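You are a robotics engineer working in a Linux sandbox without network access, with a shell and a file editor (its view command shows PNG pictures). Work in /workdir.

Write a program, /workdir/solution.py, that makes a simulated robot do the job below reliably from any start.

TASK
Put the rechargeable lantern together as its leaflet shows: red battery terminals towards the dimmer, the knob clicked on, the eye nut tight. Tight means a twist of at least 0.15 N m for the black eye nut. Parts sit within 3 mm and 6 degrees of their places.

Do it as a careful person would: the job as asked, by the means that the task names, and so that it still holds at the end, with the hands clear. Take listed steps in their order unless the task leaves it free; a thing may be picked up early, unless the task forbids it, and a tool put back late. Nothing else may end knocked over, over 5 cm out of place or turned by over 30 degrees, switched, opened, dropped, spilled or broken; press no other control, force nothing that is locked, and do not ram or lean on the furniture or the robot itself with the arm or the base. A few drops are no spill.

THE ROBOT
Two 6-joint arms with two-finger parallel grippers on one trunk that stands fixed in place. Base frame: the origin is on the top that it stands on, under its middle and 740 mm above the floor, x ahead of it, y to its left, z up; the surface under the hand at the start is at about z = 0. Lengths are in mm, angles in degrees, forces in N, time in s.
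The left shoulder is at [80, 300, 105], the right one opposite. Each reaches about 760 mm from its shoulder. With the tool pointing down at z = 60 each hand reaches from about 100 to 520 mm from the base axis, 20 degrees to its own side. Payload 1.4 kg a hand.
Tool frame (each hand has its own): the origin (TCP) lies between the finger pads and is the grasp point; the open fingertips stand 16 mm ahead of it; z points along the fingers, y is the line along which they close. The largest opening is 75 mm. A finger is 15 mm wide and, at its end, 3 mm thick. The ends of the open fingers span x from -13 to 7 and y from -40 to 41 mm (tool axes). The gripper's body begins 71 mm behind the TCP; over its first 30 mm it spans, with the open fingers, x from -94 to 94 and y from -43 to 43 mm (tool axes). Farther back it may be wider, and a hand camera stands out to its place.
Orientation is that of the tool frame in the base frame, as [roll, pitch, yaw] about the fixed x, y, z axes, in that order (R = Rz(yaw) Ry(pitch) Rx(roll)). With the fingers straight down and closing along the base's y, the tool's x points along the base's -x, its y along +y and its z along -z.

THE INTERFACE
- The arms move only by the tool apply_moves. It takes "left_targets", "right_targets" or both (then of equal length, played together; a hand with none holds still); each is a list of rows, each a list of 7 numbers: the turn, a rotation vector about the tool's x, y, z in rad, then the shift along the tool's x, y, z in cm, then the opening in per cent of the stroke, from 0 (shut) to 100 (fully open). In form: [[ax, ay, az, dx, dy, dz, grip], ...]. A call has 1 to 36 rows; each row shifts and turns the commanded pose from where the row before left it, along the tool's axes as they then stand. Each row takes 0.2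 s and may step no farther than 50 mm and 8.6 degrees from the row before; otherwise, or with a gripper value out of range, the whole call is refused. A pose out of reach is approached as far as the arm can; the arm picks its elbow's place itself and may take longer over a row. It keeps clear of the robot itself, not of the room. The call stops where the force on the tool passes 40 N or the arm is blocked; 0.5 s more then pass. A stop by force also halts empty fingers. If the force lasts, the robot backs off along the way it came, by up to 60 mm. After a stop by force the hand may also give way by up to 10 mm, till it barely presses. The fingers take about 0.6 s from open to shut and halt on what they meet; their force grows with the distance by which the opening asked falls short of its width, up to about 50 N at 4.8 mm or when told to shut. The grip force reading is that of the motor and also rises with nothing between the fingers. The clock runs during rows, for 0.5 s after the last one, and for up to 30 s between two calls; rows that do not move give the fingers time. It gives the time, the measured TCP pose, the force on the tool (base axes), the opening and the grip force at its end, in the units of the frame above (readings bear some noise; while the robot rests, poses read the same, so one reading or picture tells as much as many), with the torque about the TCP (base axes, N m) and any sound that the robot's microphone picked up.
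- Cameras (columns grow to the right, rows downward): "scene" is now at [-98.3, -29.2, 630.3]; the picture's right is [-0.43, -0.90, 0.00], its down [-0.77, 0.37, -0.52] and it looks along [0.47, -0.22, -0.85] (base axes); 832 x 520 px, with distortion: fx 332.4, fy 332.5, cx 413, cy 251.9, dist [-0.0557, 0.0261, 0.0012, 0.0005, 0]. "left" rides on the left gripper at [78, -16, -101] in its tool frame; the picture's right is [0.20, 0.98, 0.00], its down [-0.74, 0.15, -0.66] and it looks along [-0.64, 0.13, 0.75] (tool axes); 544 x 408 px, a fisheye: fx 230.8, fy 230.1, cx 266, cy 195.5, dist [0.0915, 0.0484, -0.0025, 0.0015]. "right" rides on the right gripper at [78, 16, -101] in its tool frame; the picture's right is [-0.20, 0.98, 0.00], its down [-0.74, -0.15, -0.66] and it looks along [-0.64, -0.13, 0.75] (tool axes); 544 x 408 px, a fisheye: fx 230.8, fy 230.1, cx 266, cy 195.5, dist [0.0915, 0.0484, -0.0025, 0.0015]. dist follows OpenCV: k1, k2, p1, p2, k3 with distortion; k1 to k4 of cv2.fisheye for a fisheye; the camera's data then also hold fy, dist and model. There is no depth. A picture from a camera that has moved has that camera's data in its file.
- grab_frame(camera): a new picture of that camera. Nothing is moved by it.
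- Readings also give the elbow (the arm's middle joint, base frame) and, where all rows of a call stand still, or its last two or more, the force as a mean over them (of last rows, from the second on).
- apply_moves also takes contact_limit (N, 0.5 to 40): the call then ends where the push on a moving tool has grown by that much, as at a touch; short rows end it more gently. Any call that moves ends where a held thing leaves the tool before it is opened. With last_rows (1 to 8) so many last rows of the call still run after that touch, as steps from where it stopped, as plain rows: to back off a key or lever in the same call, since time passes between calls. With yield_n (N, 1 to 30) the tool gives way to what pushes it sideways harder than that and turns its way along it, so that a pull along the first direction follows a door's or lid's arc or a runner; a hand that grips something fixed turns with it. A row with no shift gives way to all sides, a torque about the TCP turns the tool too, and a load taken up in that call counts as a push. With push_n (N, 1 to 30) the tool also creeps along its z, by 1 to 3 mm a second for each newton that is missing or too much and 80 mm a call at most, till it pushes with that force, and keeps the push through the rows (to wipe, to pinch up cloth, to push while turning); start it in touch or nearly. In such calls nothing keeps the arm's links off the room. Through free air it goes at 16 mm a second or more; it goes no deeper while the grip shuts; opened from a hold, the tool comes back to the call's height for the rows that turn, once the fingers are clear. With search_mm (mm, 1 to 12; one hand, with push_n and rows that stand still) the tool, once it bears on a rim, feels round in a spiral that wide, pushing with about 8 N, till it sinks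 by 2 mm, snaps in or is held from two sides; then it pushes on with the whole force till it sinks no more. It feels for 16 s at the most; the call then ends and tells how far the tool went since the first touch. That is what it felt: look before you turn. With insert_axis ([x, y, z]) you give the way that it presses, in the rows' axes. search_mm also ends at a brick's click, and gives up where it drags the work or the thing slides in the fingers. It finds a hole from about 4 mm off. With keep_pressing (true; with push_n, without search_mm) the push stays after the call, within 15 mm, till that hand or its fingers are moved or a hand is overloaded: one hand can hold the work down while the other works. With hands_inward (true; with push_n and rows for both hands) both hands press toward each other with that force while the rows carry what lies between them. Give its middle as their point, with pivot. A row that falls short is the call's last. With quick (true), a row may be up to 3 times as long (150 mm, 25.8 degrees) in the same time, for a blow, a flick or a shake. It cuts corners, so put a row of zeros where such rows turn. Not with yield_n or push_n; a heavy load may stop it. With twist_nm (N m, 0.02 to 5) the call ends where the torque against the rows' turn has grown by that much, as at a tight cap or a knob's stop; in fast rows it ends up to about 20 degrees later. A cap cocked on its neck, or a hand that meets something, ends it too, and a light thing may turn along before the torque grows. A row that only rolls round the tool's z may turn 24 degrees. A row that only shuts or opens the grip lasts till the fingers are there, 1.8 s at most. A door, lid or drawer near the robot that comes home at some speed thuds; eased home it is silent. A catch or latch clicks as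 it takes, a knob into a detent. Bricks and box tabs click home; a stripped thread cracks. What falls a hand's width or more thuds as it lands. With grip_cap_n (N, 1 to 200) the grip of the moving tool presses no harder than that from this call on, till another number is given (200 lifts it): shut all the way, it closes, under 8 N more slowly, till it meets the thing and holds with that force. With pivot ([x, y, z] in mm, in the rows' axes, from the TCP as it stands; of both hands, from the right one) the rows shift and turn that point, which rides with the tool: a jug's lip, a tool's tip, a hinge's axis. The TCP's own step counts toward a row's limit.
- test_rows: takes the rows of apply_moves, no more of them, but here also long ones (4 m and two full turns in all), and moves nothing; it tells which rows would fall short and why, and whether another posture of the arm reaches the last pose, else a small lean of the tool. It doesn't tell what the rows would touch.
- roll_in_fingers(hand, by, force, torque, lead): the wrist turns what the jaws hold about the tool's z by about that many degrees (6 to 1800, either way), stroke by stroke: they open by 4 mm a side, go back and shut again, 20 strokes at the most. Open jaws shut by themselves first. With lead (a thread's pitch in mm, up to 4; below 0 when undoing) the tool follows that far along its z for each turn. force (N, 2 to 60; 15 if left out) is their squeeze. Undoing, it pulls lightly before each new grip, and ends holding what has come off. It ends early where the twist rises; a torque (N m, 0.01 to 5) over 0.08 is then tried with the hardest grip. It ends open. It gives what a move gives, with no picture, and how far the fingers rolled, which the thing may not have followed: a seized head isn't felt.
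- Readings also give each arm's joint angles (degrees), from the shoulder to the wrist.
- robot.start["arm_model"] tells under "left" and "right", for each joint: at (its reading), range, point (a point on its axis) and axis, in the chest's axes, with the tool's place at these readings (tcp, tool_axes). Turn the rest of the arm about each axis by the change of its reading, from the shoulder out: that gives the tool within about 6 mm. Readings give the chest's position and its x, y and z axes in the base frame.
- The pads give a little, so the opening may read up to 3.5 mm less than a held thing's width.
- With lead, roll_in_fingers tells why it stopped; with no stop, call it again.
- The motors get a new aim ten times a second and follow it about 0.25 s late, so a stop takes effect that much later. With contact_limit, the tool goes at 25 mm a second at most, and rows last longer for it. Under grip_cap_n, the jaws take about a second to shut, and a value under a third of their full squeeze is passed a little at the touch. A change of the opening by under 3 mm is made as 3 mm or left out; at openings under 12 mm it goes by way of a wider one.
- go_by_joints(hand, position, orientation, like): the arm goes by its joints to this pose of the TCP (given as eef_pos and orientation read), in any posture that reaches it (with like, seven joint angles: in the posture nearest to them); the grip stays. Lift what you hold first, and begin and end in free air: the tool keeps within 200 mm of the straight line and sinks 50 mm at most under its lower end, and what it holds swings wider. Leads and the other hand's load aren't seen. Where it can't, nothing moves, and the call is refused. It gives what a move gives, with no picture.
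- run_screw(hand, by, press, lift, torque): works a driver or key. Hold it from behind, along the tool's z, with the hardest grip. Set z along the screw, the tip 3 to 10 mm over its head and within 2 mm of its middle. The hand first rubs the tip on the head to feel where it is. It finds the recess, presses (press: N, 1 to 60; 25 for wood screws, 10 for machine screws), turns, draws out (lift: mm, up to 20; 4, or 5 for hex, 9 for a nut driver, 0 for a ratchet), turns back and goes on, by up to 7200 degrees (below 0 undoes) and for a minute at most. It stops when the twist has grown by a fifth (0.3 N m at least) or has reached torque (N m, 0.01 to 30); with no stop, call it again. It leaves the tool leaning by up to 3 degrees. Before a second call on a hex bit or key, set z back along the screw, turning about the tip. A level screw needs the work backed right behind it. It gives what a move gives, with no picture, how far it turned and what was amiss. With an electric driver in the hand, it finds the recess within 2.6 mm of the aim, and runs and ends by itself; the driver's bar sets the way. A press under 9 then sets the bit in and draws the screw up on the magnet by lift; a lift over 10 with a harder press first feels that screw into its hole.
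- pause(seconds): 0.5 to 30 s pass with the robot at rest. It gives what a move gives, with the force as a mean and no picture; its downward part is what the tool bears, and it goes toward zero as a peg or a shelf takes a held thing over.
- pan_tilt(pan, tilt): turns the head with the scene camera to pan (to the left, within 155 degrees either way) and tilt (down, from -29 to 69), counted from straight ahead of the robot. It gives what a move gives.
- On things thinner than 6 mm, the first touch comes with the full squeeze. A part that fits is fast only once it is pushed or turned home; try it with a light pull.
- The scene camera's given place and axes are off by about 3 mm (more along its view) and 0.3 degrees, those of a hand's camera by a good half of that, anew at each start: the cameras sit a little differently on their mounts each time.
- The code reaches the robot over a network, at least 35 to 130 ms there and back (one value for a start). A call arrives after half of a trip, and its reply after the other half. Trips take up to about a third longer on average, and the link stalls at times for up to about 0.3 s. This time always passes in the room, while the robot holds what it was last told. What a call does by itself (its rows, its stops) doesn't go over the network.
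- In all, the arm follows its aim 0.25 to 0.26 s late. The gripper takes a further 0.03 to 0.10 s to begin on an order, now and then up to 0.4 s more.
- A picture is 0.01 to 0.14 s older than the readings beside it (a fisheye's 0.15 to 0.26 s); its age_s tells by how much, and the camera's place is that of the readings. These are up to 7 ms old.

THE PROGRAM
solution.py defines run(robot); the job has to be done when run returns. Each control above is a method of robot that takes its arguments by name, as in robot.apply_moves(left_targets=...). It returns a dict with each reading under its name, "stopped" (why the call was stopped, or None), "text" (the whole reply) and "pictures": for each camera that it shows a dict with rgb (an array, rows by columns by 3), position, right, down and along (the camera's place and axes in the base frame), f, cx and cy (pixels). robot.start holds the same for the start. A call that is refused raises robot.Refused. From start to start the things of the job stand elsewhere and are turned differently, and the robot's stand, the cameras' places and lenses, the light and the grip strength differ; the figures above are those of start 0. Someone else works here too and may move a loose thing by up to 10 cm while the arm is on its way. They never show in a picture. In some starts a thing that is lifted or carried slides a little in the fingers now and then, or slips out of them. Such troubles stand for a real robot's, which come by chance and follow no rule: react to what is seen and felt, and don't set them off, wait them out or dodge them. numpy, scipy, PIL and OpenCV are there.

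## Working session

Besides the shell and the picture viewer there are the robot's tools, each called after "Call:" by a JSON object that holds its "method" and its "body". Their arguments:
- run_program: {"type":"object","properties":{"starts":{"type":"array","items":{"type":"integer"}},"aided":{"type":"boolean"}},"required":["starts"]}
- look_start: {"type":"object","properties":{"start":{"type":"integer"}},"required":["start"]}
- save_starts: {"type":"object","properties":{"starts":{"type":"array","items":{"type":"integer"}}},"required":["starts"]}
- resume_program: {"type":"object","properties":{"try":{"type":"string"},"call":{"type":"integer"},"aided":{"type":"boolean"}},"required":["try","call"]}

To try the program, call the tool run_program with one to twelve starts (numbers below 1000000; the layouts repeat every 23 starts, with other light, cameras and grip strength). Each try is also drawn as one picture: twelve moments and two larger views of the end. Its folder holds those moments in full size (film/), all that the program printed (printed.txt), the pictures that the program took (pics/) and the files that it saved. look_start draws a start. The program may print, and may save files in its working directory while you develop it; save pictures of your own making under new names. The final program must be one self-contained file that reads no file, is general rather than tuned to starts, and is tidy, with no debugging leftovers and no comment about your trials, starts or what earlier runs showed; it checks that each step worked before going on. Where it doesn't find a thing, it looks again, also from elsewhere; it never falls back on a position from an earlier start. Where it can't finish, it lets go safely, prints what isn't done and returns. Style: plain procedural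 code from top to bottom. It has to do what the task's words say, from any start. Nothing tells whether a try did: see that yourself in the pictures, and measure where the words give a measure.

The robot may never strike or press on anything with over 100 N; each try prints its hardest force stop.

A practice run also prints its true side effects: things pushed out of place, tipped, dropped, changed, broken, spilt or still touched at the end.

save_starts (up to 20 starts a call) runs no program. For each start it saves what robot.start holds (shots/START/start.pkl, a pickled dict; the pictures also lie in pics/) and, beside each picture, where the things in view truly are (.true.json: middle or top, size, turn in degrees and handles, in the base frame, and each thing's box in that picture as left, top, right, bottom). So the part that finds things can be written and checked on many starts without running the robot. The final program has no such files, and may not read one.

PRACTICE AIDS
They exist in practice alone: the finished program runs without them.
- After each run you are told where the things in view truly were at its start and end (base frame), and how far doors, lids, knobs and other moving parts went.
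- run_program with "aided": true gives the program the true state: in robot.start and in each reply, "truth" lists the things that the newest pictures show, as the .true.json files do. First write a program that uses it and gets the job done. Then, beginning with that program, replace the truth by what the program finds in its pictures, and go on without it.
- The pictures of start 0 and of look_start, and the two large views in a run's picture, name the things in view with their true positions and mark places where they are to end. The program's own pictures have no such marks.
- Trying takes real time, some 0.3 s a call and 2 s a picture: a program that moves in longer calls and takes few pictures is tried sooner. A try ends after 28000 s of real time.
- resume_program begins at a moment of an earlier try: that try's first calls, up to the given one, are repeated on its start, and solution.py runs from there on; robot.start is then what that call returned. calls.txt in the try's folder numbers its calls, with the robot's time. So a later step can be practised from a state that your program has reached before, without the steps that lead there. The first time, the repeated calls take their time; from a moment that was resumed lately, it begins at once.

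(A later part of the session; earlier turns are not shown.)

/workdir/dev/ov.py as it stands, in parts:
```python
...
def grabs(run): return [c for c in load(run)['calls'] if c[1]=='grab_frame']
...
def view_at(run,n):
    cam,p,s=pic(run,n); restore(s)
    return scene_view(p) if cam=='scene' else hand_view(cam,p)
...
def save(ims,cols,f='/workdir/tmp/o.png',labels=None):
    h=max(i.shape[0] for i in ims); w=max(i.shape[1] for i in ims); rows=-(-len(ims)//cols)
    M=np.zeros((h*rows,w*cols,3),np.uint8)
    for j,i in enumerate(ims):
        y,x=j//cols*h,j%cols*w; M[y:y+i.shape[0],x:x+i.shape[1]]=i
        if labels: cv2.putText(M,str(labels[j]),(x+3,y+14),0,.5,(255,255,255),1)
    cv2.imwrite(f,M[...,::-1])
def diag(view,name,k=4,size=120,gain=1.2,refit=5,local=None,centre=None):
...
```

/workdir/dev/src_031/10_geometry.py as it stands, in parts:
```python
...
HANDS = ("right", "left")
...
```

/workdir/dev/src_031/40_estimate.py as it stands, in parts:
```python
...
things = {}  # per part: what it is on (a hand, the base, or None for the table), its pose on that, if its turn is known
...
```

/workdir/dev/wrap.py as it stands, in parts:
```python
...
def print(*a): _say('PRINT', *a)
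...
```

```bash
cd /workdir/dev; cat src/60_plan.py; cat ov.py
```

```text
# ---------------------------------------------------------------- planning

YAWS = np.arange(0, 360, 10)
TILTS = np.arange(-60, 41, 5)
PAD = np.array([2., 0, 10])
# The ways to hold each kind: height of the fingertips, shift along y, width, the tool's yaws (None for any), a rating.
GRIPS = {
    "base": [(118, 0, 5.8, None, 0)],
    "battery": [(17, 0, 22, (90, 270), 0), (17, 10, 22, (90, 270), -4), (17, -10, 22, (90, 270), -4), (21, 0, 50, (0, 180), -2)],
    "dimmer": [(17, 0, 16, (0, 180), 0), (17, 0, 30, (90, 270), 0), (26.5, 0, 13.5, None, -24)],
    "deck": [(25, 0, 27, None, 0)],
    "knob": [(3.5, 0, 16.8, None, 0)],
    "reflector": [(.6, 0, 44, None, 0)],
    "column": [(42, 0, 23.4, None, 0)],
    "globe": [(64, 0, 50, None, 0)],
    "hood": [(17.5, 0, 28, None, 0)],
    "nut": [(2.5, 0, 28, None, 0)]}
# The turns of a part that leave it the same.
SYMMETRY = {kind: YAWS for kind in GRIPS} | {"base": [0], "battery": [0], "dimmer": [0, 180], "deck": [0]}
# How far above its seat a part begins its way down, and where the fingers may let go.
LEAD_IN = {name: ROD_TOP + 5 - seat[Z, 3] for name, seat in SEAT.items()}
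LEAD_IN.update({"first battery": 45, "second battery": 45, "dimmer": 45, "knob": 28, "nut": 25})
LET_GO = {name: 0 for name in PARTS} | {"reflector": 8.5}
# The heights at which a kind can be held from any side, and how far it may lean when let go and still come to stand.
WAISTS = {"battery": (10, 17, 25), "dimmer": (12, 19), "knob": (5, 10), "column": (16, 32, 48), "globe": (22, 42, 62), "nut": (7, 10)}
MOST_LEAN = {"battery": 12, "dimmer": 8, "knob": 20, "column": 3, "globe": 5, "nut": 25}
TABLE_LIFTS = (0, 14, 32, 55)
NUT_STROKE = 120
BEST, EASY = 38, 20  # the ratings of a move in the open, and of one that leaves some room to spare


@functools.cache
def grips_of(kind):
    """The tool's poses in a part's frame, by way, tilt and yaw; the width of each way; and a rating."""
    tool = pointing_down(YAWS, TILTS[:, None])
    drop = -(moved(tool, np.array([(-3, 0, 16), (7.5, 0, 16)]) - PAD)[..., Z]).min(-1)
    poses = np.array([shift(0, along, tips + drop) @ tool @ shift(*-PAD) for tips, along, *_ in GRIPS[kind]])
    allowed = np.array([np.where(np.isin(YAWS, YAWS if yaws is None else yaws), rating, -np.inf) for *_, yaws, rating in GRIPS[kind]])
    slant = .12 * abs(TILTS + 5) + 8 * ramp(abs(TILTS), 30, 60)
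    return poses, [way[2] for way in GRIPS[kind]], allowed[:, None] - slant[:, None]


def wide_gap(width):
    return min(75, width + 13)


def raised(tools, heights):
    """These poses of the tool so much higher up; for the first bit it moves along the faces of its fingers."""
    heights, across = np.asarray(heights, float), tools[..., :3, Y]
    aside = -np.minimum(heights, 25) * across[..., Z] / (1 - across[..., Z] ** 2).clip(.4)
    return shift(aside * across[..., X], aside * across[..., Y], heights) @ tools


def reach_error(hand, places, ideal):
    return abs(norm(places[..., :2] - shoulder(hand)[:2], axis=-1) - ideal)


def overreach(hand, places):
    """How far these places are beyond where an arm is stiff enough, and how far on the other arm's side."""
    return (reach_error(hand, places, 0) - 420).clip(0) + (SIDE[hand] * places[..., Y] - 30).clip(0)


def rate_path(hand, tools, lifts, gap, solids, own=(), slack=0):
    """How well the arm can lower the tool to each of these poses; -inf where it cannot."""
    joints = arm_joints(hand, raised(tools[..., None, :, :], lifts))
    spare = joint_room(joints - offsets(hand)).min(-1)
    rating = np.full(spare.shape, -np.inf)
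    able = (spare > 3 - slack) & (abs(np.diff(joints, axis=-2)).max((-1, -2)) < 50)
    if able.any():
        near, low = (value.min(-1) for value in clearance(hand, joints[able], gap, solids, idle=PARKED))
        inner = nearness(hand, joints[able], gap, own).min(-1) if own else 9
        value = 1.5 * np.minimum(near, 14) + np.minimum(spare[able], 9) + 2 * np.minimum(inner, 4)
        rating[able] = np.where((near > 3 - slack) & (low > -1.5 - slack) & (inner > -.8 - slack), value, -np.inf)
    return rating - .1 * overreach(hand, tools[..., :3, 3])


def rate_on_table(hand, name, pose, tools, width):
    """The rating of picking a part up from a pose, or of setting it down there."""
    solids = obstacles(name, *parts_on(name))
    return rate_path(hand, pose @ tools, TABLE_LIFTS, wide_gap(width), solids, part_solids(name, pose))


def rate_seating(hand, name, base, tools, width, slack=0):
    """The rating of lowering a part into its seat."""
    before = list(PARTS)[:list(PARTS).index(name)]
    own = [piece for part in before for piece in part_solids(part, base @ SEAT[part])]
    lifts = np.linspace(LET_GO[name], LEAD_IN[name], 2 + int(LEAD_IN[name] / 28))
    solids = obstacles(name, *before, *parts_on("base")) + part_solids("base", base)[-1:]
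    solids += part_solids("knob", base @ SEAT["knob"]) * ("knob" in before)
    turns, gap = ((0, NUT_STROKE / 2, -NUT_STROKE / 2), width + 9) if name == "nut" else ((0,), width + 5)
    seats = base @ SEAT[name] @ turn(Z, turns)
    return np.min([rate_path(hand, seat @ tools, lifts, gap, solids, own, slack) for seat in seats], 0)


def table_ratings(hand, name, pose):
    poses, widths, _ = grips_of(KIND[name])
    return np.array([rate_on_table(hand, name, pose, tools, width) for tools, width in zip(poses, widths)])


def seat_ratings(hand, name, base, slack=0):
    """The rating of each grip for seating a part, in the best of the turns that leave it the same."""
    poses, widths, rating = grips_of(KIND[name])
    seating = np.full(rating.shape, -np.inf)
    for way, width in enumerate(widths):
        allowed = np.isfinite(rating[way])
        seating[way][allowed] = rate_seating(hand, name, base, poses[way][allowed], width, slack)
    return rating + np.max([np.roll(seating, degrees // 10, -1) for degrees in SYMMETRY[KIND[name]]], 0)


def free_spots(name, centre, margin):
    """Places on the table with room for a part, the roomiest and nearest to centre first."""
    places = grid(np.arange(0, 620, 20.), np.arange(-760, 760, 20.), [5])
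    space = distance(places, ROBOT_SOLIDS + obstacles(name, *parts_on(name))) - RADIUS[name]
    rating = np.minimum(space, 2.5 * margin) - .25 * centre(places)
    rating[(space < margin) | (table_margin(places) < RADIUS[name] + 40)] = -np.inf
    spots = []
    for index in np.argsort(-rating)[:np.isfinite(rating).sum()]:
        if len(spots) < 10 and all(norm(places[index, :2] - spot[:2, 3]) > 50 for spot in spots):
            spots.append(shift(*places[index, :2]))
    return spots


def best_grip(name, ratings):
    """The best rating, and its grip as the tool's pose in the part's frame and the row of GRIPS."""
    index = np.unravel_index(ratings.argmax(), ratings.shape)
    return ratings[index], (grips_of(KIND[name])[0][index], GRIPS[KIND[name]][index[0]])


def ways_to(name, picks, spot):
    """For each turn of a part at a spot, the best (rating, hand, grip) that brings it there from its pick."""
    ways = [(-np.inf, None, None)] * len(YAWS)
    for hand, pick in picks.items():
        if np.isfinite(pick).any():
            put = table_ratings(hand, name, spot)
            for step in range(len(YAWS)):
                rating, grip = best_grip(name, pick + np.roll(put, -step, -1))
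                ways[step] = max(ways[step], (rating, hand, grip), key=lambda way: way[0])
    return ways


def pick_ratings(name):
    return {hand: table_ratings(hand, name, located(name)) + grips_of(KIND[name])[2] for hand in HANDS}


def best_seating(name):
    return max(seat_ratings(hand, name, located("base")).max() for hand in HANDS)


def plan_part(name, relay_cost):
    """The next move of a part as (hand, grip, goal): into its seat if goal is None, else to a handier spot."""
    picks, plans, slack = pick_ratings(name), [], 2 * (best_seating(name) < EASY / 2)
    seats = {hand: seat_ratings(hand, name, located("base"), slack) for hand in HANDS}
    first, last = (max(HANDS, key=lambda hand: ratings[hand].max()) for ratings in (picks, seats))
    if not np.isfinite(seats[last].max()):
        raise Trouble(f"no hand can reach the seat of the {name}")
    for hand in HANDS:
        rating, grip = best_grip(name, picks[hand] - grips_of(KIND[name])[2].clip(-99) + seats[hand])
        plans.append((rating - 6 * (not arms[hand]["calibrated"]), hand, grip, None))

    def remoteness(places):
        return reach_error(last, places, 320) + overreach(first, places) + .25 * norm(places - located(name)[:3, 3], axis=1)

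    for spot in free_spots(name, remoteness, 22):
        if max(plan[0] for plan in plans) > seats[last].max() + BEST - relay_cost - 8 * (len(plans) > 2):
            break
        onward = table_ratings(last, name, spot)
        for step, (rating, hand, grip) in enumerate(ways_to(name, picks, spot)):
            second = (np.roll(onward, -step, -1) + seats[last]).max()
            plans.append((second + min(0, rating - 62) - relay_cost, hand, grip, spot @ turn(Z, YAWS[step])))
    rating, *plan = max(plans, key=lambda plan: plan[0])
    return plan if np.isfinite(rating) else plan_righting(name)


def plan_landing(hand, name, tools, gap, ratings, slack=0):
    """The best (rating, tool, goal) for setting down a part held in one of these ways: upright, or else on its side."""
    leans = np.r_[np.linspace(-1, 1, 7) * (MOST_LEAN[KIND[name]] + 2 * slack), -90, 90] if KIND[name] in WAISTS else np.zeros(1)
    lies = grounded(name, twist(leans[:, None, None] * np.c_[np.zeros((len(tools), 3)), tools[:, :3, Y]]) @ shift(z=-HEIGHT[name] / 2))
    ratings = np.where(lowest(hand, lies @ tools, gap) > -1.5 - slack, ratings - 2 * abs(leans)[:, None], -np.inf)
    lean, way = np.unravel_index(np.argsort(-ratings, axis=None)[:min(150, np.isfinite(ratings).sum())], ratings.shape)
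    here, best = located(name)[:3, 3], (-np.inf, None, None)
    spots = free_spots(name, lambda places: reach_error(hand, places, 340) + .25 * norm(places - here, axis=1), 18 + HEIGHT[name] / 3)
    for spot in spots[:6] if len(way) else ():
        goals = spot @ turn(Z, YAWS[:, None]) @ lies[lean, way]
        # What lies with its top towards the shoulder is the easiest to stand up next.
        inward = goals[..., :2, Z] @ (shoulder(hand) - spot[:3, 3])[:2] / 25
        total = ratings[lean, way] + inward + rate_path(hand, goals @ tools[way], TABLE_LIFTS, gap, obstacles(name), slack=slack)
        yaw, choice = np.unravel_index(total.argmax(), total.shape)
        best = max(best, (total.max(), tools[way[choice]], goals[yaw, choice]), key=lambda landing: landing[0])
    return best


def plan_rest(hand, name):
    """A free place and turn in which a hand can set down what it holds."""
    goal = plan_landing(hand, name, inv(held_pose(hand, name))[None], arms[hand]["gap"] + 7, 0, 2.5)[2]
    if goal is None:
        raise Trouble(f"there is no room to set the {name} down")
    return goal


def grips_from_above(name):
    """For each way to hold a part, all the tool's poses in its frame that come from above as it lies now."""
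    poses, _, rating = grips_of(KIND[name])
    for way, upright, allowed in zip(GRIPS[KIND[name]], poses, np.isfinite(rating)):
        _, along, width, yaws, _ = way
        heights = WAISTS.get(KIND[name], []) if yaws or name not in BOXY else []
        height, yaw, tilt = grid(heights, yaws or YAWS, np.arange(-180, 180, 5)).T
        tools = np.r_[upright[allowed], shift(0, along, height) @ pointing_down(yaw, tilt) @ shift(*-PAD)]
        up = (located(name) @ tools)[:, Z]
        yield way, tools[(up[:, Z] < -.45) & (abs(up[:, Y]) < .75)]


def way_out(name):
    """How far a part has to be lifted before it can be carried off."""
    on_rod = name in fallen and norm((middle(name) - middle("base"))[:2]) < 10
    return max(TABLE_LIFTS[-1], on_rod * (ROD_TOP + 8 - (located(name) - grounded(name, located(name)))[Z, 3]))


def plan_righting(name):
    """The move (hand, grip, goal) that stands a fallen part up on the table, or turns it over on its way there."""
    foreign = obstacles(*PARTS)
    own, lifts = obstacles(name)[len(foreign):], np.linspace(0, 1, 5) ** 1.5 * way_out(name)
    plans = []
    for slack, narrower in ((0, 0), (1, 5), (2.5, 8)):
        for hand in HANDS:
            for way, tools in grips_from_above(name):
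                gap, poses = wide_gap(way[2]), located(name) @ tools
                ratings = rate_path(hand, poses, lifts, gap - narrower, foreign, own, slack) + way[4] - 25 * abs(poses[:, Z, Y])
                able = np.argsort(-ratings)[:min(250, np.isfinite(ratings).sum())]
                if len(able):
                    rating, tool, goal = plan_landing(hand, name, tools[able], gap, ratings[able])
                    plans.append((rating - 20 * (not arms[hand]["calibrated"]), hand, (tool, way), goal))
        if any(np.isfinite(plan[0]) for plan in plans):
            return max(plans, key=lambda plan: plan[0])[1:]
    raise Trouble(f"the {name} cannot be gripped where it has fallen")


def workability(base):
    """How well the hardest of the parts still to come can be seated on a base at this pose."""
    hand, worst = min(HANDS, key=lambda hand: reach_error(hand, base[:3, 3], 320)), np.inf
    for name in ("deck", "nut", "reflector", "column", "knob", "dimmer", "first battery", "second battery"):
        if name not in parts_on("base") and worst > -np.inf:
            worst = min(worst, seat_ratings(hand, name, base).max())
    return worst


def plan_base():
    """The move (hand, grip, goal) that brings the base to where all seats are in easy reach, or None if it is there."""
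    here = located("base")
    best, plan = workability(here) + 10, None
    if best > 10 + EASY:
        return None
    picks = pick_ratings("base")

    def remoteness(places):
        return np.min([reach_error(hand, places, 320) + 90 * (not arms[hand]["calibrated"]) for hand in HANDS], 0) \
            + .2 * norm(places - here[:3, 3], axis=1)

    for spot in free_spots("base", remoteness, 15):
        ways = ways_to("base", picks, spot)
        steps = [step for step in np.argsort(abs((YAWS - heading(here) + 180) % 360 - 180)) if ways[step][0] > 40]
        for step in steps[:9:4]:
            rating = workability(spot @ turn(Z, YAWS[step]))
            if rating > best:
                best, plan = rating, (*ways[step][1:], spot @ turn(Z, YAWS[step]))
        if best > EASY + 5:
            break
    return plan


def joint_path(knots, step):
    lengths = np.r_[0, np.cumsum(abs(np.diff(knots, axis=0) * [1, 1, .8, .5, .5, .4]).max(1) + 1e-6)]
    along = np.linspace(0, lengths[-1], 2 + int(lengths[-1] / step))
    return np.array([np.interp(along, lengths, column) for column in np.transpose(knots)]).T


def held_pose(hand, name):
    return inv(true_tool(hand)) @ located(name)


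def route(hand, goal):
    """The knots of a way in joint space that keeps hand and load high, clear of things and about level."""
    start, gap, held = true_joints(hand), arms[hand]["gap"], parts_on(hand)
    load = load_balls(held[0], held_pose(hand, held[0])) if held else NO_LOAD
    upright = inv(true_tool(hand))[:3, Z]
    solids = obstacles()
    least = np.minimum(np.minimum(*clearance(hand, np.array([start, goal]), gap, solids, load)) - 1, 8)

    def costs(choices, step):
        paths = [joint_path(np.array([start, *vias, goal]), step) for vias in choices]
        joints = np.concatenate(paths)
        near, low = clearance(hand, joints, gap, solids, load)
        need = np.minimum(8, np.minimum(*[end + .7 * abs(joints - at).max(1) for end, at in zip(least, (start, goal))]))
        lean = np.degrees(np.arccos((tool_pose(hand, joints)[:, Z, :3] @ upright).clip(-1, 1))) * bool(held)
        cost = 1 + 6 * ramp(near, 45, 0) ** 2 + 1.5 * ramp(low, 110, 20) + (lean / (10 if "base" in held else 25)) ** 2
        cost += 300 * (joint_room(joints - offsets(hand)) < -2)
        cost += 300 * (np.minimum(near, low) < need) * (1 + (need - np.minimum(near, low)) / 20)
        pieces = np.split(cost, np.cumsum([len(path) for path in paths])[:-1])
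        lengths = [norm(np.diff(path, axis=0), axis=1).sum() for path in paths]
        return np.array([(piece.mean() * length, piece.max()) for piece, length in zip(pieces, lengths)])

    straight = np.array([.7 * start + .3 * goal, .3 * start + .7 * goal])
    if costs([straight], .7)[0, 1] < (300 if abs(goal - start).max() < 12 else 2.5):
        return np.array([start, goal])
    lifted = [np.array([start, goal]) + [0, -a, -b, c, 0, 0] for a, b, c in grid([0, 12, 30], [0, 15], [0, 20])]
    for step, spread, rounds in ((3, 12, 4), (1.5, 30, 8), (1.5, 60, 12)):
        choices = np.array([straight] + lifted)
        for attempt in range(rounds):
            choices = choices.clip(JOINT_LOW + 2 + offsets(hand), JOINT_HIGH - 2 + offsets(hand))
            best = choices[costs(choices, step)[:, 0].argmin()]
            choices = best + dice.normal(size=(16, 2, 6)) * np.linspace(0, spread * (1 - attempt / rounds), 16)[:, None, None]
        if costs([best], .7)[0, 1] < 300:
            return np.array([start, *best, goal])
    arms[hand]["barred"].append(goal)
    raise Trouble(f"no free way for the {hand} hand")


def viewpoints(hand, target, avoid, slant):
    """Postures from which the hand's camera looks down on a place, the best first."""
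    yaw, tilt, away = grid(np.arange(0, 360, 15), [-55, -40, -25, -12, 0, 12, 25], [80, 120, 170]).T
    joints = arm_joints(hand, shift(*target) @ pointing_down(yaw, tilt) @ shift(-12, 0, -away))
    able = joint_room(joints - offsets(hand)) > 4
    if not able.any():
        return []
    joints, tilt, away = joints[able], tilt[able], away[able]
    near = np.minimum(*clearance(hand, joints, arms[hand]["gap"], obstacles()))
    rating = np.minimum(near, 50) - .5 * abs(tilt - slant) - .1 * away - .12 * abs(joints - true_joints(hand)).max(1)
    for earlier in avoid:
        rating -= 40 * ramp(norm(joints - earlier, axis=1), 110, 0)
    order = np.argsort(-rating)
    return list(joints[order[near[order] > (16 if arms[hand]["calibrated"] else 32)]])
from util import *
import sys,copy,os,gzip
STATE=('arms','things','room','table_shades','mistakes','covariance')
def restore(s):
    s=copy.deepcopy(s)
    if 'covariance' in s and len(s['covariance'])<UNKNOWNS:
        keep=np.r_[0:18,21:39,42:UNKNOWNS]; C=np.zeros((UNKNOWNS,UNKNOWNS)); C[np.ix_(keep,keep)]=s['covariance']; s['covariance']=C
        for a in s['arms'].values(): a['errors']=np.r_[a['errors'],0,0,0]; a['command']=a['joints']
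    for k in s:
        g=getattr(L,k)
        if isinstance(g,(dict,set)): g.clear(); g.update(s[k])
        else: g[:]=s[k]
    for a in arms.values(): a.setdefault('barred',[]); a.setdefault('in step',True); a.setdefault('trail',a['joints'])
    for t in things.values(): t.setdefault('seen by',HANDS if 'seen' in t else ())
    for k in ('fixed','clutter'):
        if k in room: room[k]=[p if len(p)==10 else solid(p[0],p[1],p[7],*p[2:7],p[8]) for p in room[k]]
_c={}
def rdir(run):
    if '_' in str(run) and '/' not in str(run): a,b=run.split('_'); return f'/workdir/runs/{int(a):03d}_start{b}'
    return run if '/' in str(run) else sorted(glob.glob(f'/workdir/runs/{int(run):03d}_*'))[0]
def load(run):
    d=rdir(run)
    if d not in _c: _c[d]=pickle.load(open(d+'/dev.pkl','rb') if os.path.exists(d+'/dev.pkl') else gzip.open(d+'/dev.pkl.gz'))
    return _c[d]
def grabs(run): return [c for c in load(run)['calls'] if c[1]=='grab_frame']
def pic(run,n):
    g=grabs(run); k=[c[0] for c in g].index(n); c=g[k]; cam=c[2]['camera']
    fs=sorted((f for f in glob.glob(rdir(run)+'/pics/*.png') if not os.path.basename(f).startswith('000')),key=lambda f:int(os.path.basename(f).split('_')[0]))
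    f=fs[k+len(fs)-len(g)]; assert cam in f,(f,cam,len(fs),len(g))
    return cam,{**c[3]['pic'],'rgb':cv2.imread(f)[...,::-1].copy()},c[3]['state']
def view_at(run,n):
    cam,p,s=pic(run,n); restore(s)
    return scene_view(p) if cam=='scene' else hand_view(cam,p)
def edges(im,view,name,k,col=(255,255,0),local=None):
    local=inv(view['pose'])@located(name) if local is None else local
    try: pts=outline(view,shape_of(name),local,neighbours(view,name))[0]
    except Exception as e: return
    for u,v in (pixels(view,moved(local,pts))+.5)*k: cv2.circle(im,(int(u),int(v)),0 if k<3 else 1,col,-1)
def overlay(view,names=None,k=2,centre=None,size=None,gain=1):
    im=cv2.resize(np.uint8((view['rgb']*float(gain)).clip(0,255)),None,fx=k,fy=k,interpolation=cv2.INTER_CUBIC)
    for n in (things if names is None else names):
        c=moved(inv(view['pose']),middle(n)[None])[0]
        if c[2]>0: edges(im,view,n,k,(0,255,255) if things[n]['on'] in HANDS else (255,255,0))
    if centre is not None:
        u,v=pixels(view,moved(inv(view['pose']),middle(centre)[None]))[0]*k
        im=cv2.getRectSubPix(im,(size*k,size*k),(float(int(u)),float(int(v))))
    return im
def save(ims,cols,f='/workdir/tmp/o.png',labels=None):
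    h=max(i.shape[0] for i in ims); w=max(i.shape[1] for i in ims); rows=-(-len(ims)//cols)
    M=np.zeros((h*rows,w*cols,3),np.uint8)
    for j,i in enumerate(ims):
        y,x=j//cols*h,j%cols*w; M[y:y+i.shape[0],x:x+i.shape[1]]=i
        if labels: cv2.putText(M,str(labels[j]),(x+3,y+14),0,.5,(255,255,255),1)
    cv2.imwrite(f,M[...,::-1])
def diag(view,name,k=4,size=120,gain=1.2,refit=5,local=None,centre=None):
    local=inv(view['pose'])@located(name) if local is None else local; r=None
    if refit:
        r=fit(view,name,local,refit); local=r['local'] if r else local
    im=cv2.resize(np.uint8((view['rgb']*float(gain)).clip(0,255)),None,fx=k,fy=k,interpolation=cv2.INTER_CUBIC)
    pts,out,sides,rim=outline(view,shape_of(name),local,neighbours(view,name))
    if len(pts):
        uv=pixels(view,moved(local,pts)); off,sure=find_edges(view,uv,out,sides,2)
        for p,o,f,s,sd in zip(uv,out,off,sure,sides.T):
            plain=COLOUR[sd[0]]!=COLOUR[sd[1]]
            col=(0,0,255) if s<(.25 if plain else .08) else (255,0,255) if abs(f)>1 else (0,255,0) if plain else (0,255,255)
            a=(p+.5)*k; b=(p+o*f*(s>.05)+.5)*k
            cv2.line(im,tuple(np.int32(a).tolist()),tuple(np.int32(b).tolist()),col,1); cv2.circle(im,tuple(np.int32(a).tolist()),1,col,-1)
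    c=np.array([[0,0,HEIGHT[name]/2]]) if centre is None else np.array([centre])
    u,v=pixels(view,moved(local,c))[0]*k
    im=cv2.getRectSubPix(im,(size*k,size*k),(float(int(u)),float(int(v))))
    cv2.putText(im,f"{name} q{r['quality']:.2f} s{r['surprise']:.0f}" if r else name,(60,14),0,.5,(255,255,0),1)
    return im
if __name__=='__main__':
    # ov.py run centre|- size k n...
    run,centre,size,k=sys.argv[1],sys.argv[2].replace('_',' '),int(sys.argv[3]),int(sys.argv[4]); ns=[int(x) for x in sys.argv[5:]]
    gain=float(os.environ.get('GAIN',1))
    ims=[overlay(view_at(run,n),[] if os.environ.get('RAW') else None,k,None if centre=='-' else centre,size,gain) for n in ns]
    save(ims,max(1,min(len(ims),1500//ims[0].shape[1])),labels=ns)
```

```bash
cd /workdir/dev; ./lg 27_143 660 720 | cut -c1-220; cat > e.py <<'E'
from ov import *
ims=[]
for n in [c[0] for c in grabs('27_143') if 660<c[0]<700]:
    v=view_at('27_143',n)
    if things['nut']['on'] in HANDS:
        print(n)
        ims.append(diag(v,'nut',4,110,1.5,0))
        ims.append(diag(v,'nut',4,110,1.5,4))
save(ims,2)
E
python3 e.py
```

```text
[ 661] check_hold(right,hood) -> right q0.75 s0 d[ 0.01 -0.02 0.06 0.04 0. -0.04] held [10.12 0.27 33.09] mid [328.48 -46.88 139.83] yaw -33 tilt 0.6 TRUE [329.0, -44.0, 
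[ 661] refine(right,base) -> True q0.71 s1 <327.8,-46.8,-0.0,57>
[ 661] -> <0.0,0.0,125.5,-90> 
[ 661] let_go(right)
[ 667] sits(right,hood) -> True q0.77 s0 d[ 0.17 0.09 -0.18 -0.06 -0.28 -0.33] [ -0. 0. 125.5] tilt [0. 0.]
[ 667] refine(right,hood,5) -> True q0.77 s0 d[ 0.08 0. -0.06 -0.03 -0.14 -0.08] [ 0. -0.08 125.44] tilt [0.03 0.14]
[ 667] TRUTH [('tern base', [330.0, -45.0, 79.0], 58.0, 0, [0.0, 159.0]), ('tern hood', [329.0, -44.0, 139.0], 20.0, 0, [125.0, 152.0])]
[ 670] -> True errors [ 0.97 0.28 -0.33 -2.63 1.49 -0.83] [ 1.6 1.8 -0.7 -0.1 0.1 -0.2 -12.2 -3.8 0. ]
[ 670] plan_part(nut,10)
[ 670] -> (right,(<1.0,5.6,19.1,80>,(2.5,0,28,None,0)),None) tilt -45/0
[ 670] pick(right,nut,(<1.0,5.6,19.1,80>,(2.5,0,28,None,0)))
[ 676] settle(right,<372.4,-410.8,44.1,80>,2) err [ 0.22 -0.54 -1.03] [ 0.04 -0.17 0.07]
[ 679] settle(right,<372.3,-410.7,19.1,80>,1.1) err [-0.25 -0.01 -0.36] [ 0.06 -0.13 -0.17]
[ 680] refine(right,nut,6) -> True q0.70 s3 <371.3,-416.3,-0.0,-0>
[ 681] set_gap(right,0){'grip_cap_n': 35} gap 26.8 force 34.2
[ 683] check_hold(right,nut) -> right q0.85 s10 d[-1.08 -4.27 -3.37 7.12 -1.54 -0.64] held [ 8.02 -0.31 21.66] mid [ 368.39 -421.95 65.05] yaw -1 tilt 7.5 TRUE [369.0, -4
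[ 683] mount(right,nut)
[ 687] check_hold(right,nut) -> right q0.83 s1 d[-0.16 -0.51 -0.05 0.39 -0.18 -0.01] held [ 7.73 -0.38 22.1 ] mid [280.28 -97.94 191.78] yaw -154 tilt 1.1 TRUE [282.0, -1
[ 690] -> 150.0 
[ 690] line_up(right,nut,150.0)
[ 692] settle(right,<332.0,-59.2,183.9,-72>,2,[8, 0, 22]) err [ 0.43 0.2 -1.76] [0.13 0.24 0.17]
[ 693] check_hold(right,nut) -> right q0.67 s0 d[-0.16 -0.43 0.02 -0.04 -0.07 -0.04] held [ 7.44 -0.45 22.44] mid [329.27 -45.79 177.55] yaw -154 tilt 0.2 TRUE [331.0, -5
[ 693] refine(right,base) -> True q0.76 s0 <328.2,-46.5,-0.0,56>
[ 694] settle(right,<332.0,-59.7,181.9,-72>,0.8,[8, 0, 22]) err [ 0.07 0.78 -0.09] [-0.03 0.06 0.05]
[ 694] -> <332.0,-59.7,171.9,-72> 
[ 698] rub(right,2.5) z 173.6
[ 706] turn_nut(right,<2.8,13.1,19.5,81>,()) -> ((0.1,0.1,0.1,0.0,0.1,0.1),-0.1) [0.06 0.09 0.05 0.03 0.05 0.07 0.05 0.01] z 173.7 [([321.0, -45.0, 173.0], -24.0, 9)]
[ 706] -> <0.0,0.0,157.5,0> 
[ 706] let_go(right)
[ 708] !! heard: thud
[ 712] sits(right,nut) -> False q0.11 s3 d[ 1.51 -0.81 2.79 0.35 0.8 0.14] [ 0. 0. 157.5] tilt [ 0. -0.]
[ 712] -> False 
[ 712] search(right,nut)
[ 715] refine(right,base) -> True q0.88 s0 <328.1,-46.2,-0.0,56>
683Traceback (most recent call last):
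  File "/workdir/dev/e.py", line 7, in <module>
    ims.append(diag(v,'nut',4,110,1.5,0))
               ~~~~^^^^^^^^^^^^^^^^^^^^^
  File "/workdir/dev/ov.py", line 60, in diag
    pts,out,sides,rim=outline(view,shape_of(name),local,neighbours(view,name))
                      ~~~~~~~^^^^^^^^^^^^^^^^^^^^^^^^^^^^^^^^^^^^^^^^^^^^^^^^^
  File "/workdir/dev/lan.py", line 498, in outline
    sides = np.append(all_paint, PAINT["table"])[hit]
            ~~~~~~~~~~~~~~~~~~~~~~~~~~~~~~~~~~~~^^^^^
IndexError: index 153 is out of bounds for axis 0 with size 153
```

View /workdir/tmp/o.png

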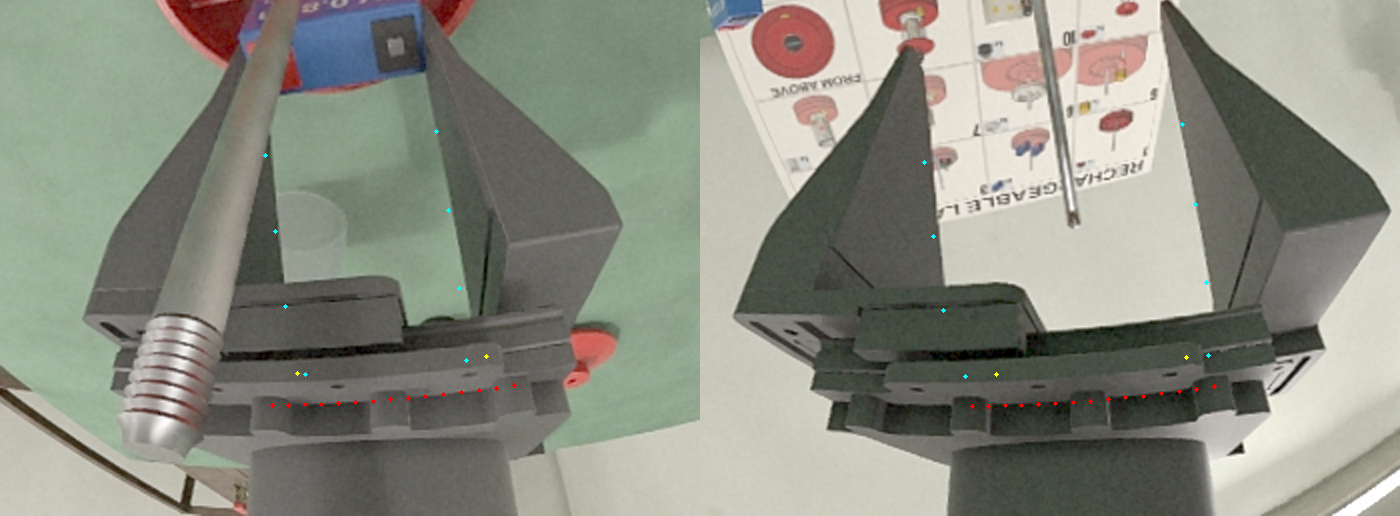

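```bash
cd /workdir/dev; cat src/20_shapes.py; cat src/50_room.py
```

```text
# ---------------------------------------------------------------- shapes of the parts and of the hand

# Each paint is a colour class and a brightness.  "blank" gives no edges, "eye" is the room that
# the nut's eye may take up, and "finger" is the robot's own.
PAINTS = {
    "table": ("table", 100), "red": ("red", 90), "dark red": ("red", 50),
    "blue": ("blue", 90), "dark blue": ("blue", 55), "yellow": ("yellow", 140), "ochre": ("yellow", 100),
    "white": ("white", 205), "grey": ("white", 130),
    "steel": ("steel", 120), "black": ("black", 25), "green": ("green", 70),
    "glass": ("glass", 120), "rim": ("glass", 150), "hole": ("hole", 20),
    "blank": ("blank", 0), "eye": ("blank", 0), "finger": ("finger", 50)}
PAINT = {name: index for index, name in enumerate(PAINTS)}
COLOUR = np.array([colour for colour, _ in PAINTS.values()])
BRIGHTNESS = np.array([brightness for _, brightness in PAINTS.values()])
# What is shiny, pale or green has no sure colour against its background.
VAGUE = np.isin(list(PAINTS), ("steel", "glass", "rim", "white", "grey", "green", "hole", "dark blue"))

# Cross sections of a finger: z, then its span in x and in y from the pad.
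FINGER = np.array([(-72, -95, 8, 3, 26), (-54, -95, 8, 2, 25), (-39, -59, 8, 1, 22), (-12, -28, 7.5, 0, 9), (16, -3, 7.5, 0, 3)])
# Its outline as the hand's camera sees it: x, y from the pad, z.
FINGER_OUTLINE = np.array([(7.1, 19.3, -41.8), (7.2, 7.1, -12.9), (7, 2.4, 14.3), (6.1, 0, 14.8), (-4.3, -.2, 14.2),
                           (-18.4, -.1, -1.8), (-41.3, 1.4, -27.7)])


def loft(rings, paints):
    """The quadrangles that join each ring of points to the next, and their paints."""
    rings = np.array(rings, float)
    ahead = np.roll(rings, -1, 1)
    faces = np.stack([rings[:-1], ahead[:-1], ahead[1:], rings[1:]], 2)
    return faces.reshape(-1, 4, 3), np.repeat([PAINT[paint] for paint in paints], rings.shape[1])


def lathe(start, *steps, at=(0, 0), sides=40):
    """A turned shape, from (radius, z) along steps of (paint, radius, z)."""
    angle = np.arange(sides) * 2 * np.pi / sides
    circle = np.c_[np.cos(angle), np.sin(angle)]
    rings = [np.c_[circle * r + at, np.full(sides, z)] for r, z in [start] + [step[1:] for step in steps]]
    return loft(rings, [step[0] for step in steps])


def oblong(x0, x1, y0, y1, z):
    return [(x0, y0, z), (x1, y0, z), (x1, y1, z), (x0, y1, z)]


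def block(x, y, half_x, half_y, start, *steps):
    """Like lathe for oblongs; the radius counts from their outline, and None closes the face."""
    rings = [oblong(x, x, y, y, z) if r is None else oblong(x - half_x - r, x + half_x + r, y - half_y - r, y + half_y + r, z)
             for r, z in [start] + [step[1:] for step in steps]]
    return loft(rings, [step[0] for step in steps])


def join(*pieces):
    return np.concatenate([piece[0] for piece in pieces]), np.concatenate([piece[1] for piece in pieces])


def posed(pose, piece):
    return moved(pose, piece[0].reshape(-1, 3)).reshape(-1, 4, 3), piece[1]


def with_seams(piece):
    """Adds the rows (face, side, face beyond that side) that edges are drawn from."""
    corners, open_sides, seams = np.round(piece[0] * 50).astype(int).tolist(), {}, []
    for face, side in np.ndindex(len(corners), 4):
        a, b = tuple(corners[face][side]), tuple(corners[face][(side + 1) % 4])
        if a != b and (b, a) in open_sides:
            other, other_side = open_sides[b, a]
            seams += [(face, side, other), (other, other_side, face)]
        open_sides[a, b] = face, side
    return piece[0], piece[1], np.array(seams)


def spot(x, y, z, radius, paint):
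    return lathe((0, z - .1), (paint, radius, z + .1), (paint, 0, z + .1), at=(x, y), sides=16)


def patch(x, y, z, half_x, half_y, paint):
    return block(x, y, half_x, half_y, (None, z - .1), (paint, 0, z + .1), (paint, None, z + .1))


def pocket(x, y, half_x, half_y):
    return block(x, y, half_x, half_y, (2.2, 4), ("dark red", 2.2, 14), ("red", 0, 14), ("dark red", 0, 4))


def hand_shape(gap):
    pieces = [block(-43, 0, 51, 43, (None, -92), ("finger", 0, -92), ("finger", 0, -62), ("finger", None, -62))]
    for side in (1, -1):
        rings = [oblong(x0 - 1.5, x1 + 1.5, *sorted(side * (gap / 2 + np.array([y0 - .6, y1 + 1]))), z)
                 for z, x0, x1, y0, y1 in FINGER]
        pieces.append(loft(rings + [[np.mean(rings[-1], 0)] * 4], ["finger"] * 4))
    return join(*pieces)


def hand_balls(hand, gap):
    """Rows of (x, y, z, radius, radius that the robot keeps clear of itself) that fill the gripper and its camera."""
    balls = [(x, y, -76, 15, 23) for x in (-80, -56, -31, -6) for y in (-30, -10, 10, 30)]
    balls += [(x, y, -69, 6.5, 0) for x in (-90, 3) for y in range(-27, 28, 9)]
    balls += [(-44, 0, z, 31, 31) for z in (-108, -140, -170)]
    balls += [(x, SIDE[hand] * (x + 44) * .135, -119, 11, 0) for x in (-4, 11, 26, 41, 56)]
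    balls.append((84, SIDE[hand] * 17, -108, 19, 8))
    for z, count in ((14.5, 3), (6, 3), (-5, 3), (-18, 3), (-34, 3), (-52, 4), (-64, 4)):
        x1, y0, y1 = (np.interp(z, FINGER[:, 0], column) for column in FINGER.T[2:])
        radius = (y1 - y0) / 2
        x0 = np.interp(z + radius / 2, *FINGER.T[:2])
        balls += [(x, side * (gap / 2 + y0 + radius), z, radius, radius)
                  for x in np.linspace(x0 + radius, x1 - radius, count) for side in (1, -1)]
    return np.array(balls, float)


ROD_TOP = 158.5
SHAPES = {
    "base": lathe((0, 0), ("dark red", 58, 0), ("dark red", 58, 23), ("dark red", 54.3, 23), ("dark red", 54.3, 27.5),
                  ("dark red", 52, 27.5), ("dark red", 52, 4), ("dark red", 6, 4), ("dark red", 6, 10), ("dark red", 2.9, 10),
                  ("steel", 2.9, ROD_TOP - 2), ("steel", 2, ROD_TOP), ("steel", 0, ROD_TOP)),
    "battery": join(block(0, 0, 11, 25, (None, 0), ("dark blue", 0, 0), ("dark blue", 0, 34), ("blue", None, 34)),
                    patch(0, -17, 34.2, 8, 6, "red"), patch(0, 17, 34.2, 8, 6, "black")),
    "dimmer": join(block(0, 0, 15, 8, (None, 0), ("black", 0, 0), ("black", 0, 23.4), ("green", 0, 25), ("green", None, 25)),
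                   lathe((6.9, 25), ("steel", 6.9, 34), ("steel", 3, 34), ("steel", 3, 54), ("steel", 0, 54), sides=20)),
    "deck": lathe((0, 0), ("dark red", 58, 0), ("dark red", 58, 23.3), ("red", 13.5, 23.3), ("dark red", 13.5, 35),
                  ("red", 3.8, 35), ("hole", 0, 35)),
    "knob": lathe((0, 0), ("hole", 3.2, 0), ("ochre", 8.4, 0), ("ochre", 8.4, 15), ("yellow", 0, 15), sides=24),
    "reflector": lathe((14.4, 0), ("blank", 22, 0), ("blank", 22, 7.5), ("steel", 14.4, 13), ("blank", 14.4, 0)),
    "column": lathe((0, 0), ("grey", 11.3, 0), ("grey", 11.5, 6), ("grey", 11.5, 58), ("grey", 11.3, 64),
                    ("white", 3.6, 64), ("blank", 0, 64), sides=28),
    "globe": lathe((22.6, 0), ("glass", 25, 0), ("glass", 25, 84), ("rim", 22.6, 84), ("glass", 22.6, 0)),
    "hood": lathe((0, 0), ("dark red", 22, 0), ("dark red", 22, 5), ("dark red", 40, 5), ("dark red", 40, 7.5),
                  ("red", 14, 17), ("dark red", 14, 27), ("red", 3.6, 27), ("hole", 0, 27)),
    "nut": join(lathe((0, 0), ("black", 14, 0), ("black", 14, 15), ("black", 0, 15), sides=28),
                lathe((0, 15), ("eye", 9, 19), ("eye", 10, 26), ("eye", 0, 32), sides=8)),
    "leaflet": loft([[(0, 0, 0)] * 4, oblong(-210, 210, -96, 45, 0), oblong(-210, 210, 38, 45, 265), [(0, 42, 265)] * 4],
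                    ["blank"] * 3)}
# What shows the turn of the base and the deck: more shape, and marks as (class, x, y, z) on them and what they carry.
DETAILS = {
    "base": join(pocket(0, -38, 16.25, 9.1), *[piece for x in (26, -26) for piece in (
        pocket(x, 3, 12.35, 26.3), patch(x, -11.4, 4.2, 4.45, .8, "white"), patch(x, -11.4, 4.25, .8, 4.45, "white"))]),
    "deck": spot(0, -38, 23.5, 4, "hole")}
MARKS = {"base": [("pale", 26, -11.4, 4), ("pale", -26, -11.4, 4)],
         "battery": [("blue", 0, 0, 34), ("black", 0, 17, 34)],
         "dimmer": [("green", 11, 0, 25), ("green", -11, 0, 25), ("pale", 0, 0, 52)],
         "deck": [("hole", 0, -38, 24), ("pale", 0, -51, 24)],
         "knob": [("yellow", 0, 0, 15)]}

# The room a kind takes up, as upright solids: (half x, half y, rounding, wall thickness, height).
FULL = 1e4
BULK = {
    "base": [(0, 0, 58, 6, 29), (0, 0, 52, FULL, 14), (0, 0, 3, FULL, ROD_TOP)],
    "battery": [(11, 25, 0, FULL, 35)],
    "dimmer": [(15, 8, 0, FULL, 25), (0, 0, 7, FULL, 34), (0, 0, 3, FULL, 54)],
    "deck": [(0, 0, 58, FULL, 24), (0, 0, 27.6, 2, 27), (0, 0, 13.5, FULL, 35)],
    "knob": [(0, 0, 8.5, FULL, 15)],
    "reflector": [(0, 0, 22, FULL, 13)],
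    "column": [(0, 0, 12, FULL, 64)],
    "globe": [(0, 0, 25, FULL, 84)],
    "hood": [(0, 0, 40, FULL, 9), (0, 0, 26, FULL, 14), (0, 0, 14, FULL, 27)],
    "nut": [(0, 0, 14, FULL, 15), (0, 0, 10, FULL, 31)]}
# The parts in the leaflet's order: kind, main colour and seat on the base.  The dimmer sits towards -y,
# and so does a battery's red terminal.
PARTS = {
    "base": ("base", "red", (0, 0, 0)),
    "first battery": ("battery", "blue", (26, 3, 4.5)),
    "second battery": ("battery", "blue", (-26, 3, 4.5)),
    "dimmer": ("dimmer", "dark", (0, -38, 4)),
    "deck": ("deck", "red", (0, 0, 24)),
    "knob": ("knob", "yellow", (0, -38, 48)),
    "reflector": ("reflector", "steel", (0, 0, 47)),
    "column": ("column", "white", (0, 0, 59)),
    "globe": ("globe", "glass", (0, 0, 47)),
    "hood": ("hood", "red", (0, 0, 125.5)),
    "nut": ("nut", "black", (0, 0, 152.5))}
KIND = {name: part[0] for name, part in PARTS.items()}
BOXY = [name for name, kind in KIND.items() if kind in ("battery", "dimmer")]
MAIN_COLOUR = {name: part[1] for name, part in PARTS.items()}
SEAT = {name: shift(*part[2]) for name, part in PARTS.items()}
RADIUS = {name: np.hypot(*BULK[kind][0][:2]) + BULK[kind][0][2] for name, kind in KIND.items()}
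HEIGHT = {name: max(solid[4] for solid in BULK[kind]) for name, kind in KIND.items()}
PLAIN = {kind: with_seams(shape) for kind, shape in SHAPES.items()}
DETAILED = {kind: with_seams(join(SHAPES[kind], detail)) for kind, detail in DETAILS.items()}
# ---------------------------------------------------------------- the room and how near an arm comes to it

def solid(x, y, height, angle=0, half_x=0, half_y=0, rounding=0, wall=FULL, rise=0, padding=0):
    """An upright box with rounded corners, hollow beyond its wall, its top rising along y, padded all round."""
    return x, y, height, angle, half_x, half_y, rounding, wall, rise, padding


# The room that the robot keeps free round its trunk, its mast and the feet of its arms.
ROBOT_SOLIDS = [solid(0, 0, 11, padding=72)] + [solid(-18 - 27 * step, 0, 113 + 84 * step, padding=40) for step in range(5)]
ROBOT_SOLIDS += [piece for y in (300, -300) for piece in (solid(62, y, 21, half_y=82, padding=51), solid(61, y, 112, padding=73))]
LINK_BALLS = [np.array([(0, 0, z, r, r) for z, r in ((60, 42), (115, 42), (170, 45), (220, 50), (264, 55))], float),
              np.array([(x, 0, z, r, r - 20) for x, z, r in ((-45, 45, 50), (-60, 100, 40), (-60, 150, 38), (-60, 200, 38))], float),
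              np.array([(0, 0, 0, 42, 64), (0, 0, 74, 38, 60), (-68, 0, 74, 38, 30), (-45, 0, 35, 36, 30)], float)]
HEAD, HEAD_RADIUS = np.array([-160., 0, 620]), 140
NO_LOAD = np.zeros((0, 5))
PARKED = np.array([-100., 10, 70, 80, 90, 0])
ARM_BALLS = sum(len(balls) for balls in LINK_BALLS)

# Wall and leaflets as fixed solids and unknown things as clutter; later also the table's map, pose and half sizes.
room = {"fixed": [], "clutter": []}


def part_solids(name, pose):
    if pose[Z, Z] > .9:
        return [solid(*pose[:2, 3], pose[Z, 3] + bulk[4], heading(pose), *bulk[:4]) for bulk in BULK[KIND[name]]]
    corners = moved(pose, SHAPES[KIND[name]][0].reshape(-1, 3))
    centre, size, angle = cv2.minAreaRect(np.float32(corners[:, :2]))
    return [solid(*centre, corners[:, Z].max(), angle, size[0] / 2, size[1] / 2)]


def obstacles(*but):
    """The solids of the room and of all the parts that are neither held nor named."""
    standing = parts_on(None) + (parts_on("base") if "base" in parts_on(None) else [])
    parts = [piece for name in standing if name not in but for piece in part_solids(name, located(name))]
    return room["fixed"] + room["clutter"] + parts


def distance(points, solids):
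    """How far each point is from the nearest of the solids."""
    nearest, points = np.full(points.shape[:-1], 1e3, np.float32), np.float32(points)
    low, high = points.reshape(-1, 3).min(0) - 90, points.reshape(-1, 3).max(0) + 90
    for x, y, height, angle, half_x, half_y, rounding, wall, rise, padding in np.array(solids, float).tolist():
        size = np.hypot(half_x, half_y) + rounding + padding
        if x + size < low[X] or x - size > high[X] or y + size < low[Y] or y - size > high[Y]:
            continue
        cos, sin = float(np.cos(np.radians(angle))), float(np.sin(np.radians(angle)))
        dx, dy = points[..., X] - x, points[..., Y] - y
        along = dy * cos - dx * sin
        a, b = abs(dx * cos + dy * sin) - half_x, abs(along) - half_y
        side = np.sqrt(np.maximum(a, 0) ** 2 + np.maximum(b, 0) ** 2) + np.minimum(np.maximum(a, b), 0) - rounding
        side = np.maximum(side, -side - wall)
        above = (points[..., Z] - height - rise * along) / (1 + rise * rise) ** .5
        outside = np.sqrt(np.maximum(side, 0) ** 2 + np.maximum(above, 0) ** 2)
        nearest = np.minimum(nearest, outside + np.minimum(np.maximum(side, above), 0) - padding)
    return nearest


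def body_balls(hand, joints, gap, load=NO_LOAD):
    """The centres and the two radii of the balls that fill an arm: first its links, then its hand and load."""
    sets = LINK_BALLS + [np.r_[hand_balls(hand, gap), load]]
    centres = [moved(pose, balls[:, :3]) for pose, balls in zip(link_poses(hand, joints), sets)]
    return np.concatenate(centres, -2), *np.concatenate(sets)[:, 3:].T


def load_balls(name, grip):
    """Balls that fill a part held at this pose in the tool's frame."""
    half_x, half_y, rounding = BULK[KIND[name]][0][:3]
    radius = min(12, max(rounding, min(half_x, half_y)))
    angle = np.radians(np.arange(0, 360, 30 if rounding > 30 else 90) + 45)
    ring = np.c_[np.cos(angle), np.sin(angle)]
    ring = np.sign(ring) * (np.array([half_x, half_y]) - radius * .7) if half_x else ring * (rounding - radius)
    heights = np.arange(radius * .8, max(BULK[KIND[name]][0][4] - radius / 2, radius), 1.5 * radius)
    centres = moved(grip, np.array([(*place, z) for place in ring for z in heights]))
    return np.c_[centres, np.full((len(centres), 2), radius)]


def other_hand(hand):
    return HANDS[1 - HANDS.index(hand)]


def arm_solids(hand, joints):
    """An idle arm as solids that the other one must keep out of."""
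    centres, radii, _ = body_balls(hand, joints, 75)
    centres -= footing(hand)
    extra = np.where(np.arange(len(radii)) < len(LINK_BALLS[0]), 13, 30)
    return [solid(*centre, padding=radius + more) for centre, radius, more in zip(centres, radii, extra) if radius > 14]


def nearness(hand, joints, gap, solids):
    centres, radii, _ = body_balls(hand, joints, gap)
    return (distance(centres, solids) - radii).min(-1)


def lowest(hand, tools, gap, load=NO_LOAD):
    """How low the hand and its load get at these poses of the tool."""
    balls = np.r_[hand_balls(hand, gap), load]
    return (tools[..., Z, :3] @ balls[:, :3].T + tools[..., Z, 3:] - balls[:, 3] - 4 * (balls[:, 3] > 14)).min(-1)


def clearance(hand, joints, gap, solids, load=NO_LOAD, idle=None):
    """How near these postures come to the solids, the robot and its idle arm, and how low the hand gets."""
    centres, radii, kept_free = body_balls(hand, joints, gap, load)
    near = (np.minimum(distance(centres, solids), norm(centres - HEAD, axis=-1) - HEAD_RADIUS) - radii)[..., 3:].min(-1)
    robot = ROBOT_SOLIDS + arm_solids(other_hand(hand), arms[other_hand(hand)]["joints"] if idle is None else idle)
    as_read = body_balls(hand, joints - offsets(hand), gap, load)[0] - footing(hand)
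    near = np.minimum(near, 7 + (distance(as_read[..., 5:, :], robot) - kept_free[5:]).min(-1))
    bulky = ARM_BALLS + np.flatnonzero(radii[ARM_BALLS:] > 11.5)
    apart = norm(centres[..., bulky, None, :] - centres[..., None, :8, :], axis=-1) - radii[bulky, None] - radii[:8]
    for posture in arms[hand]["barred"]:
        near = np.minimum(near, 1.5 * norm((joints - posture) * [1, 1, 1, .5, .5, .2], axis=-1) - 3)
    return np.minimum(near, apart.min((-1, -2))), lowest(hand, tool_pose(hand, joints), gap, load)


def table_margin(points):
    return (room["half"] - abs(moved(inv(room["table"]), points)[..., :2])).min(-1)
```

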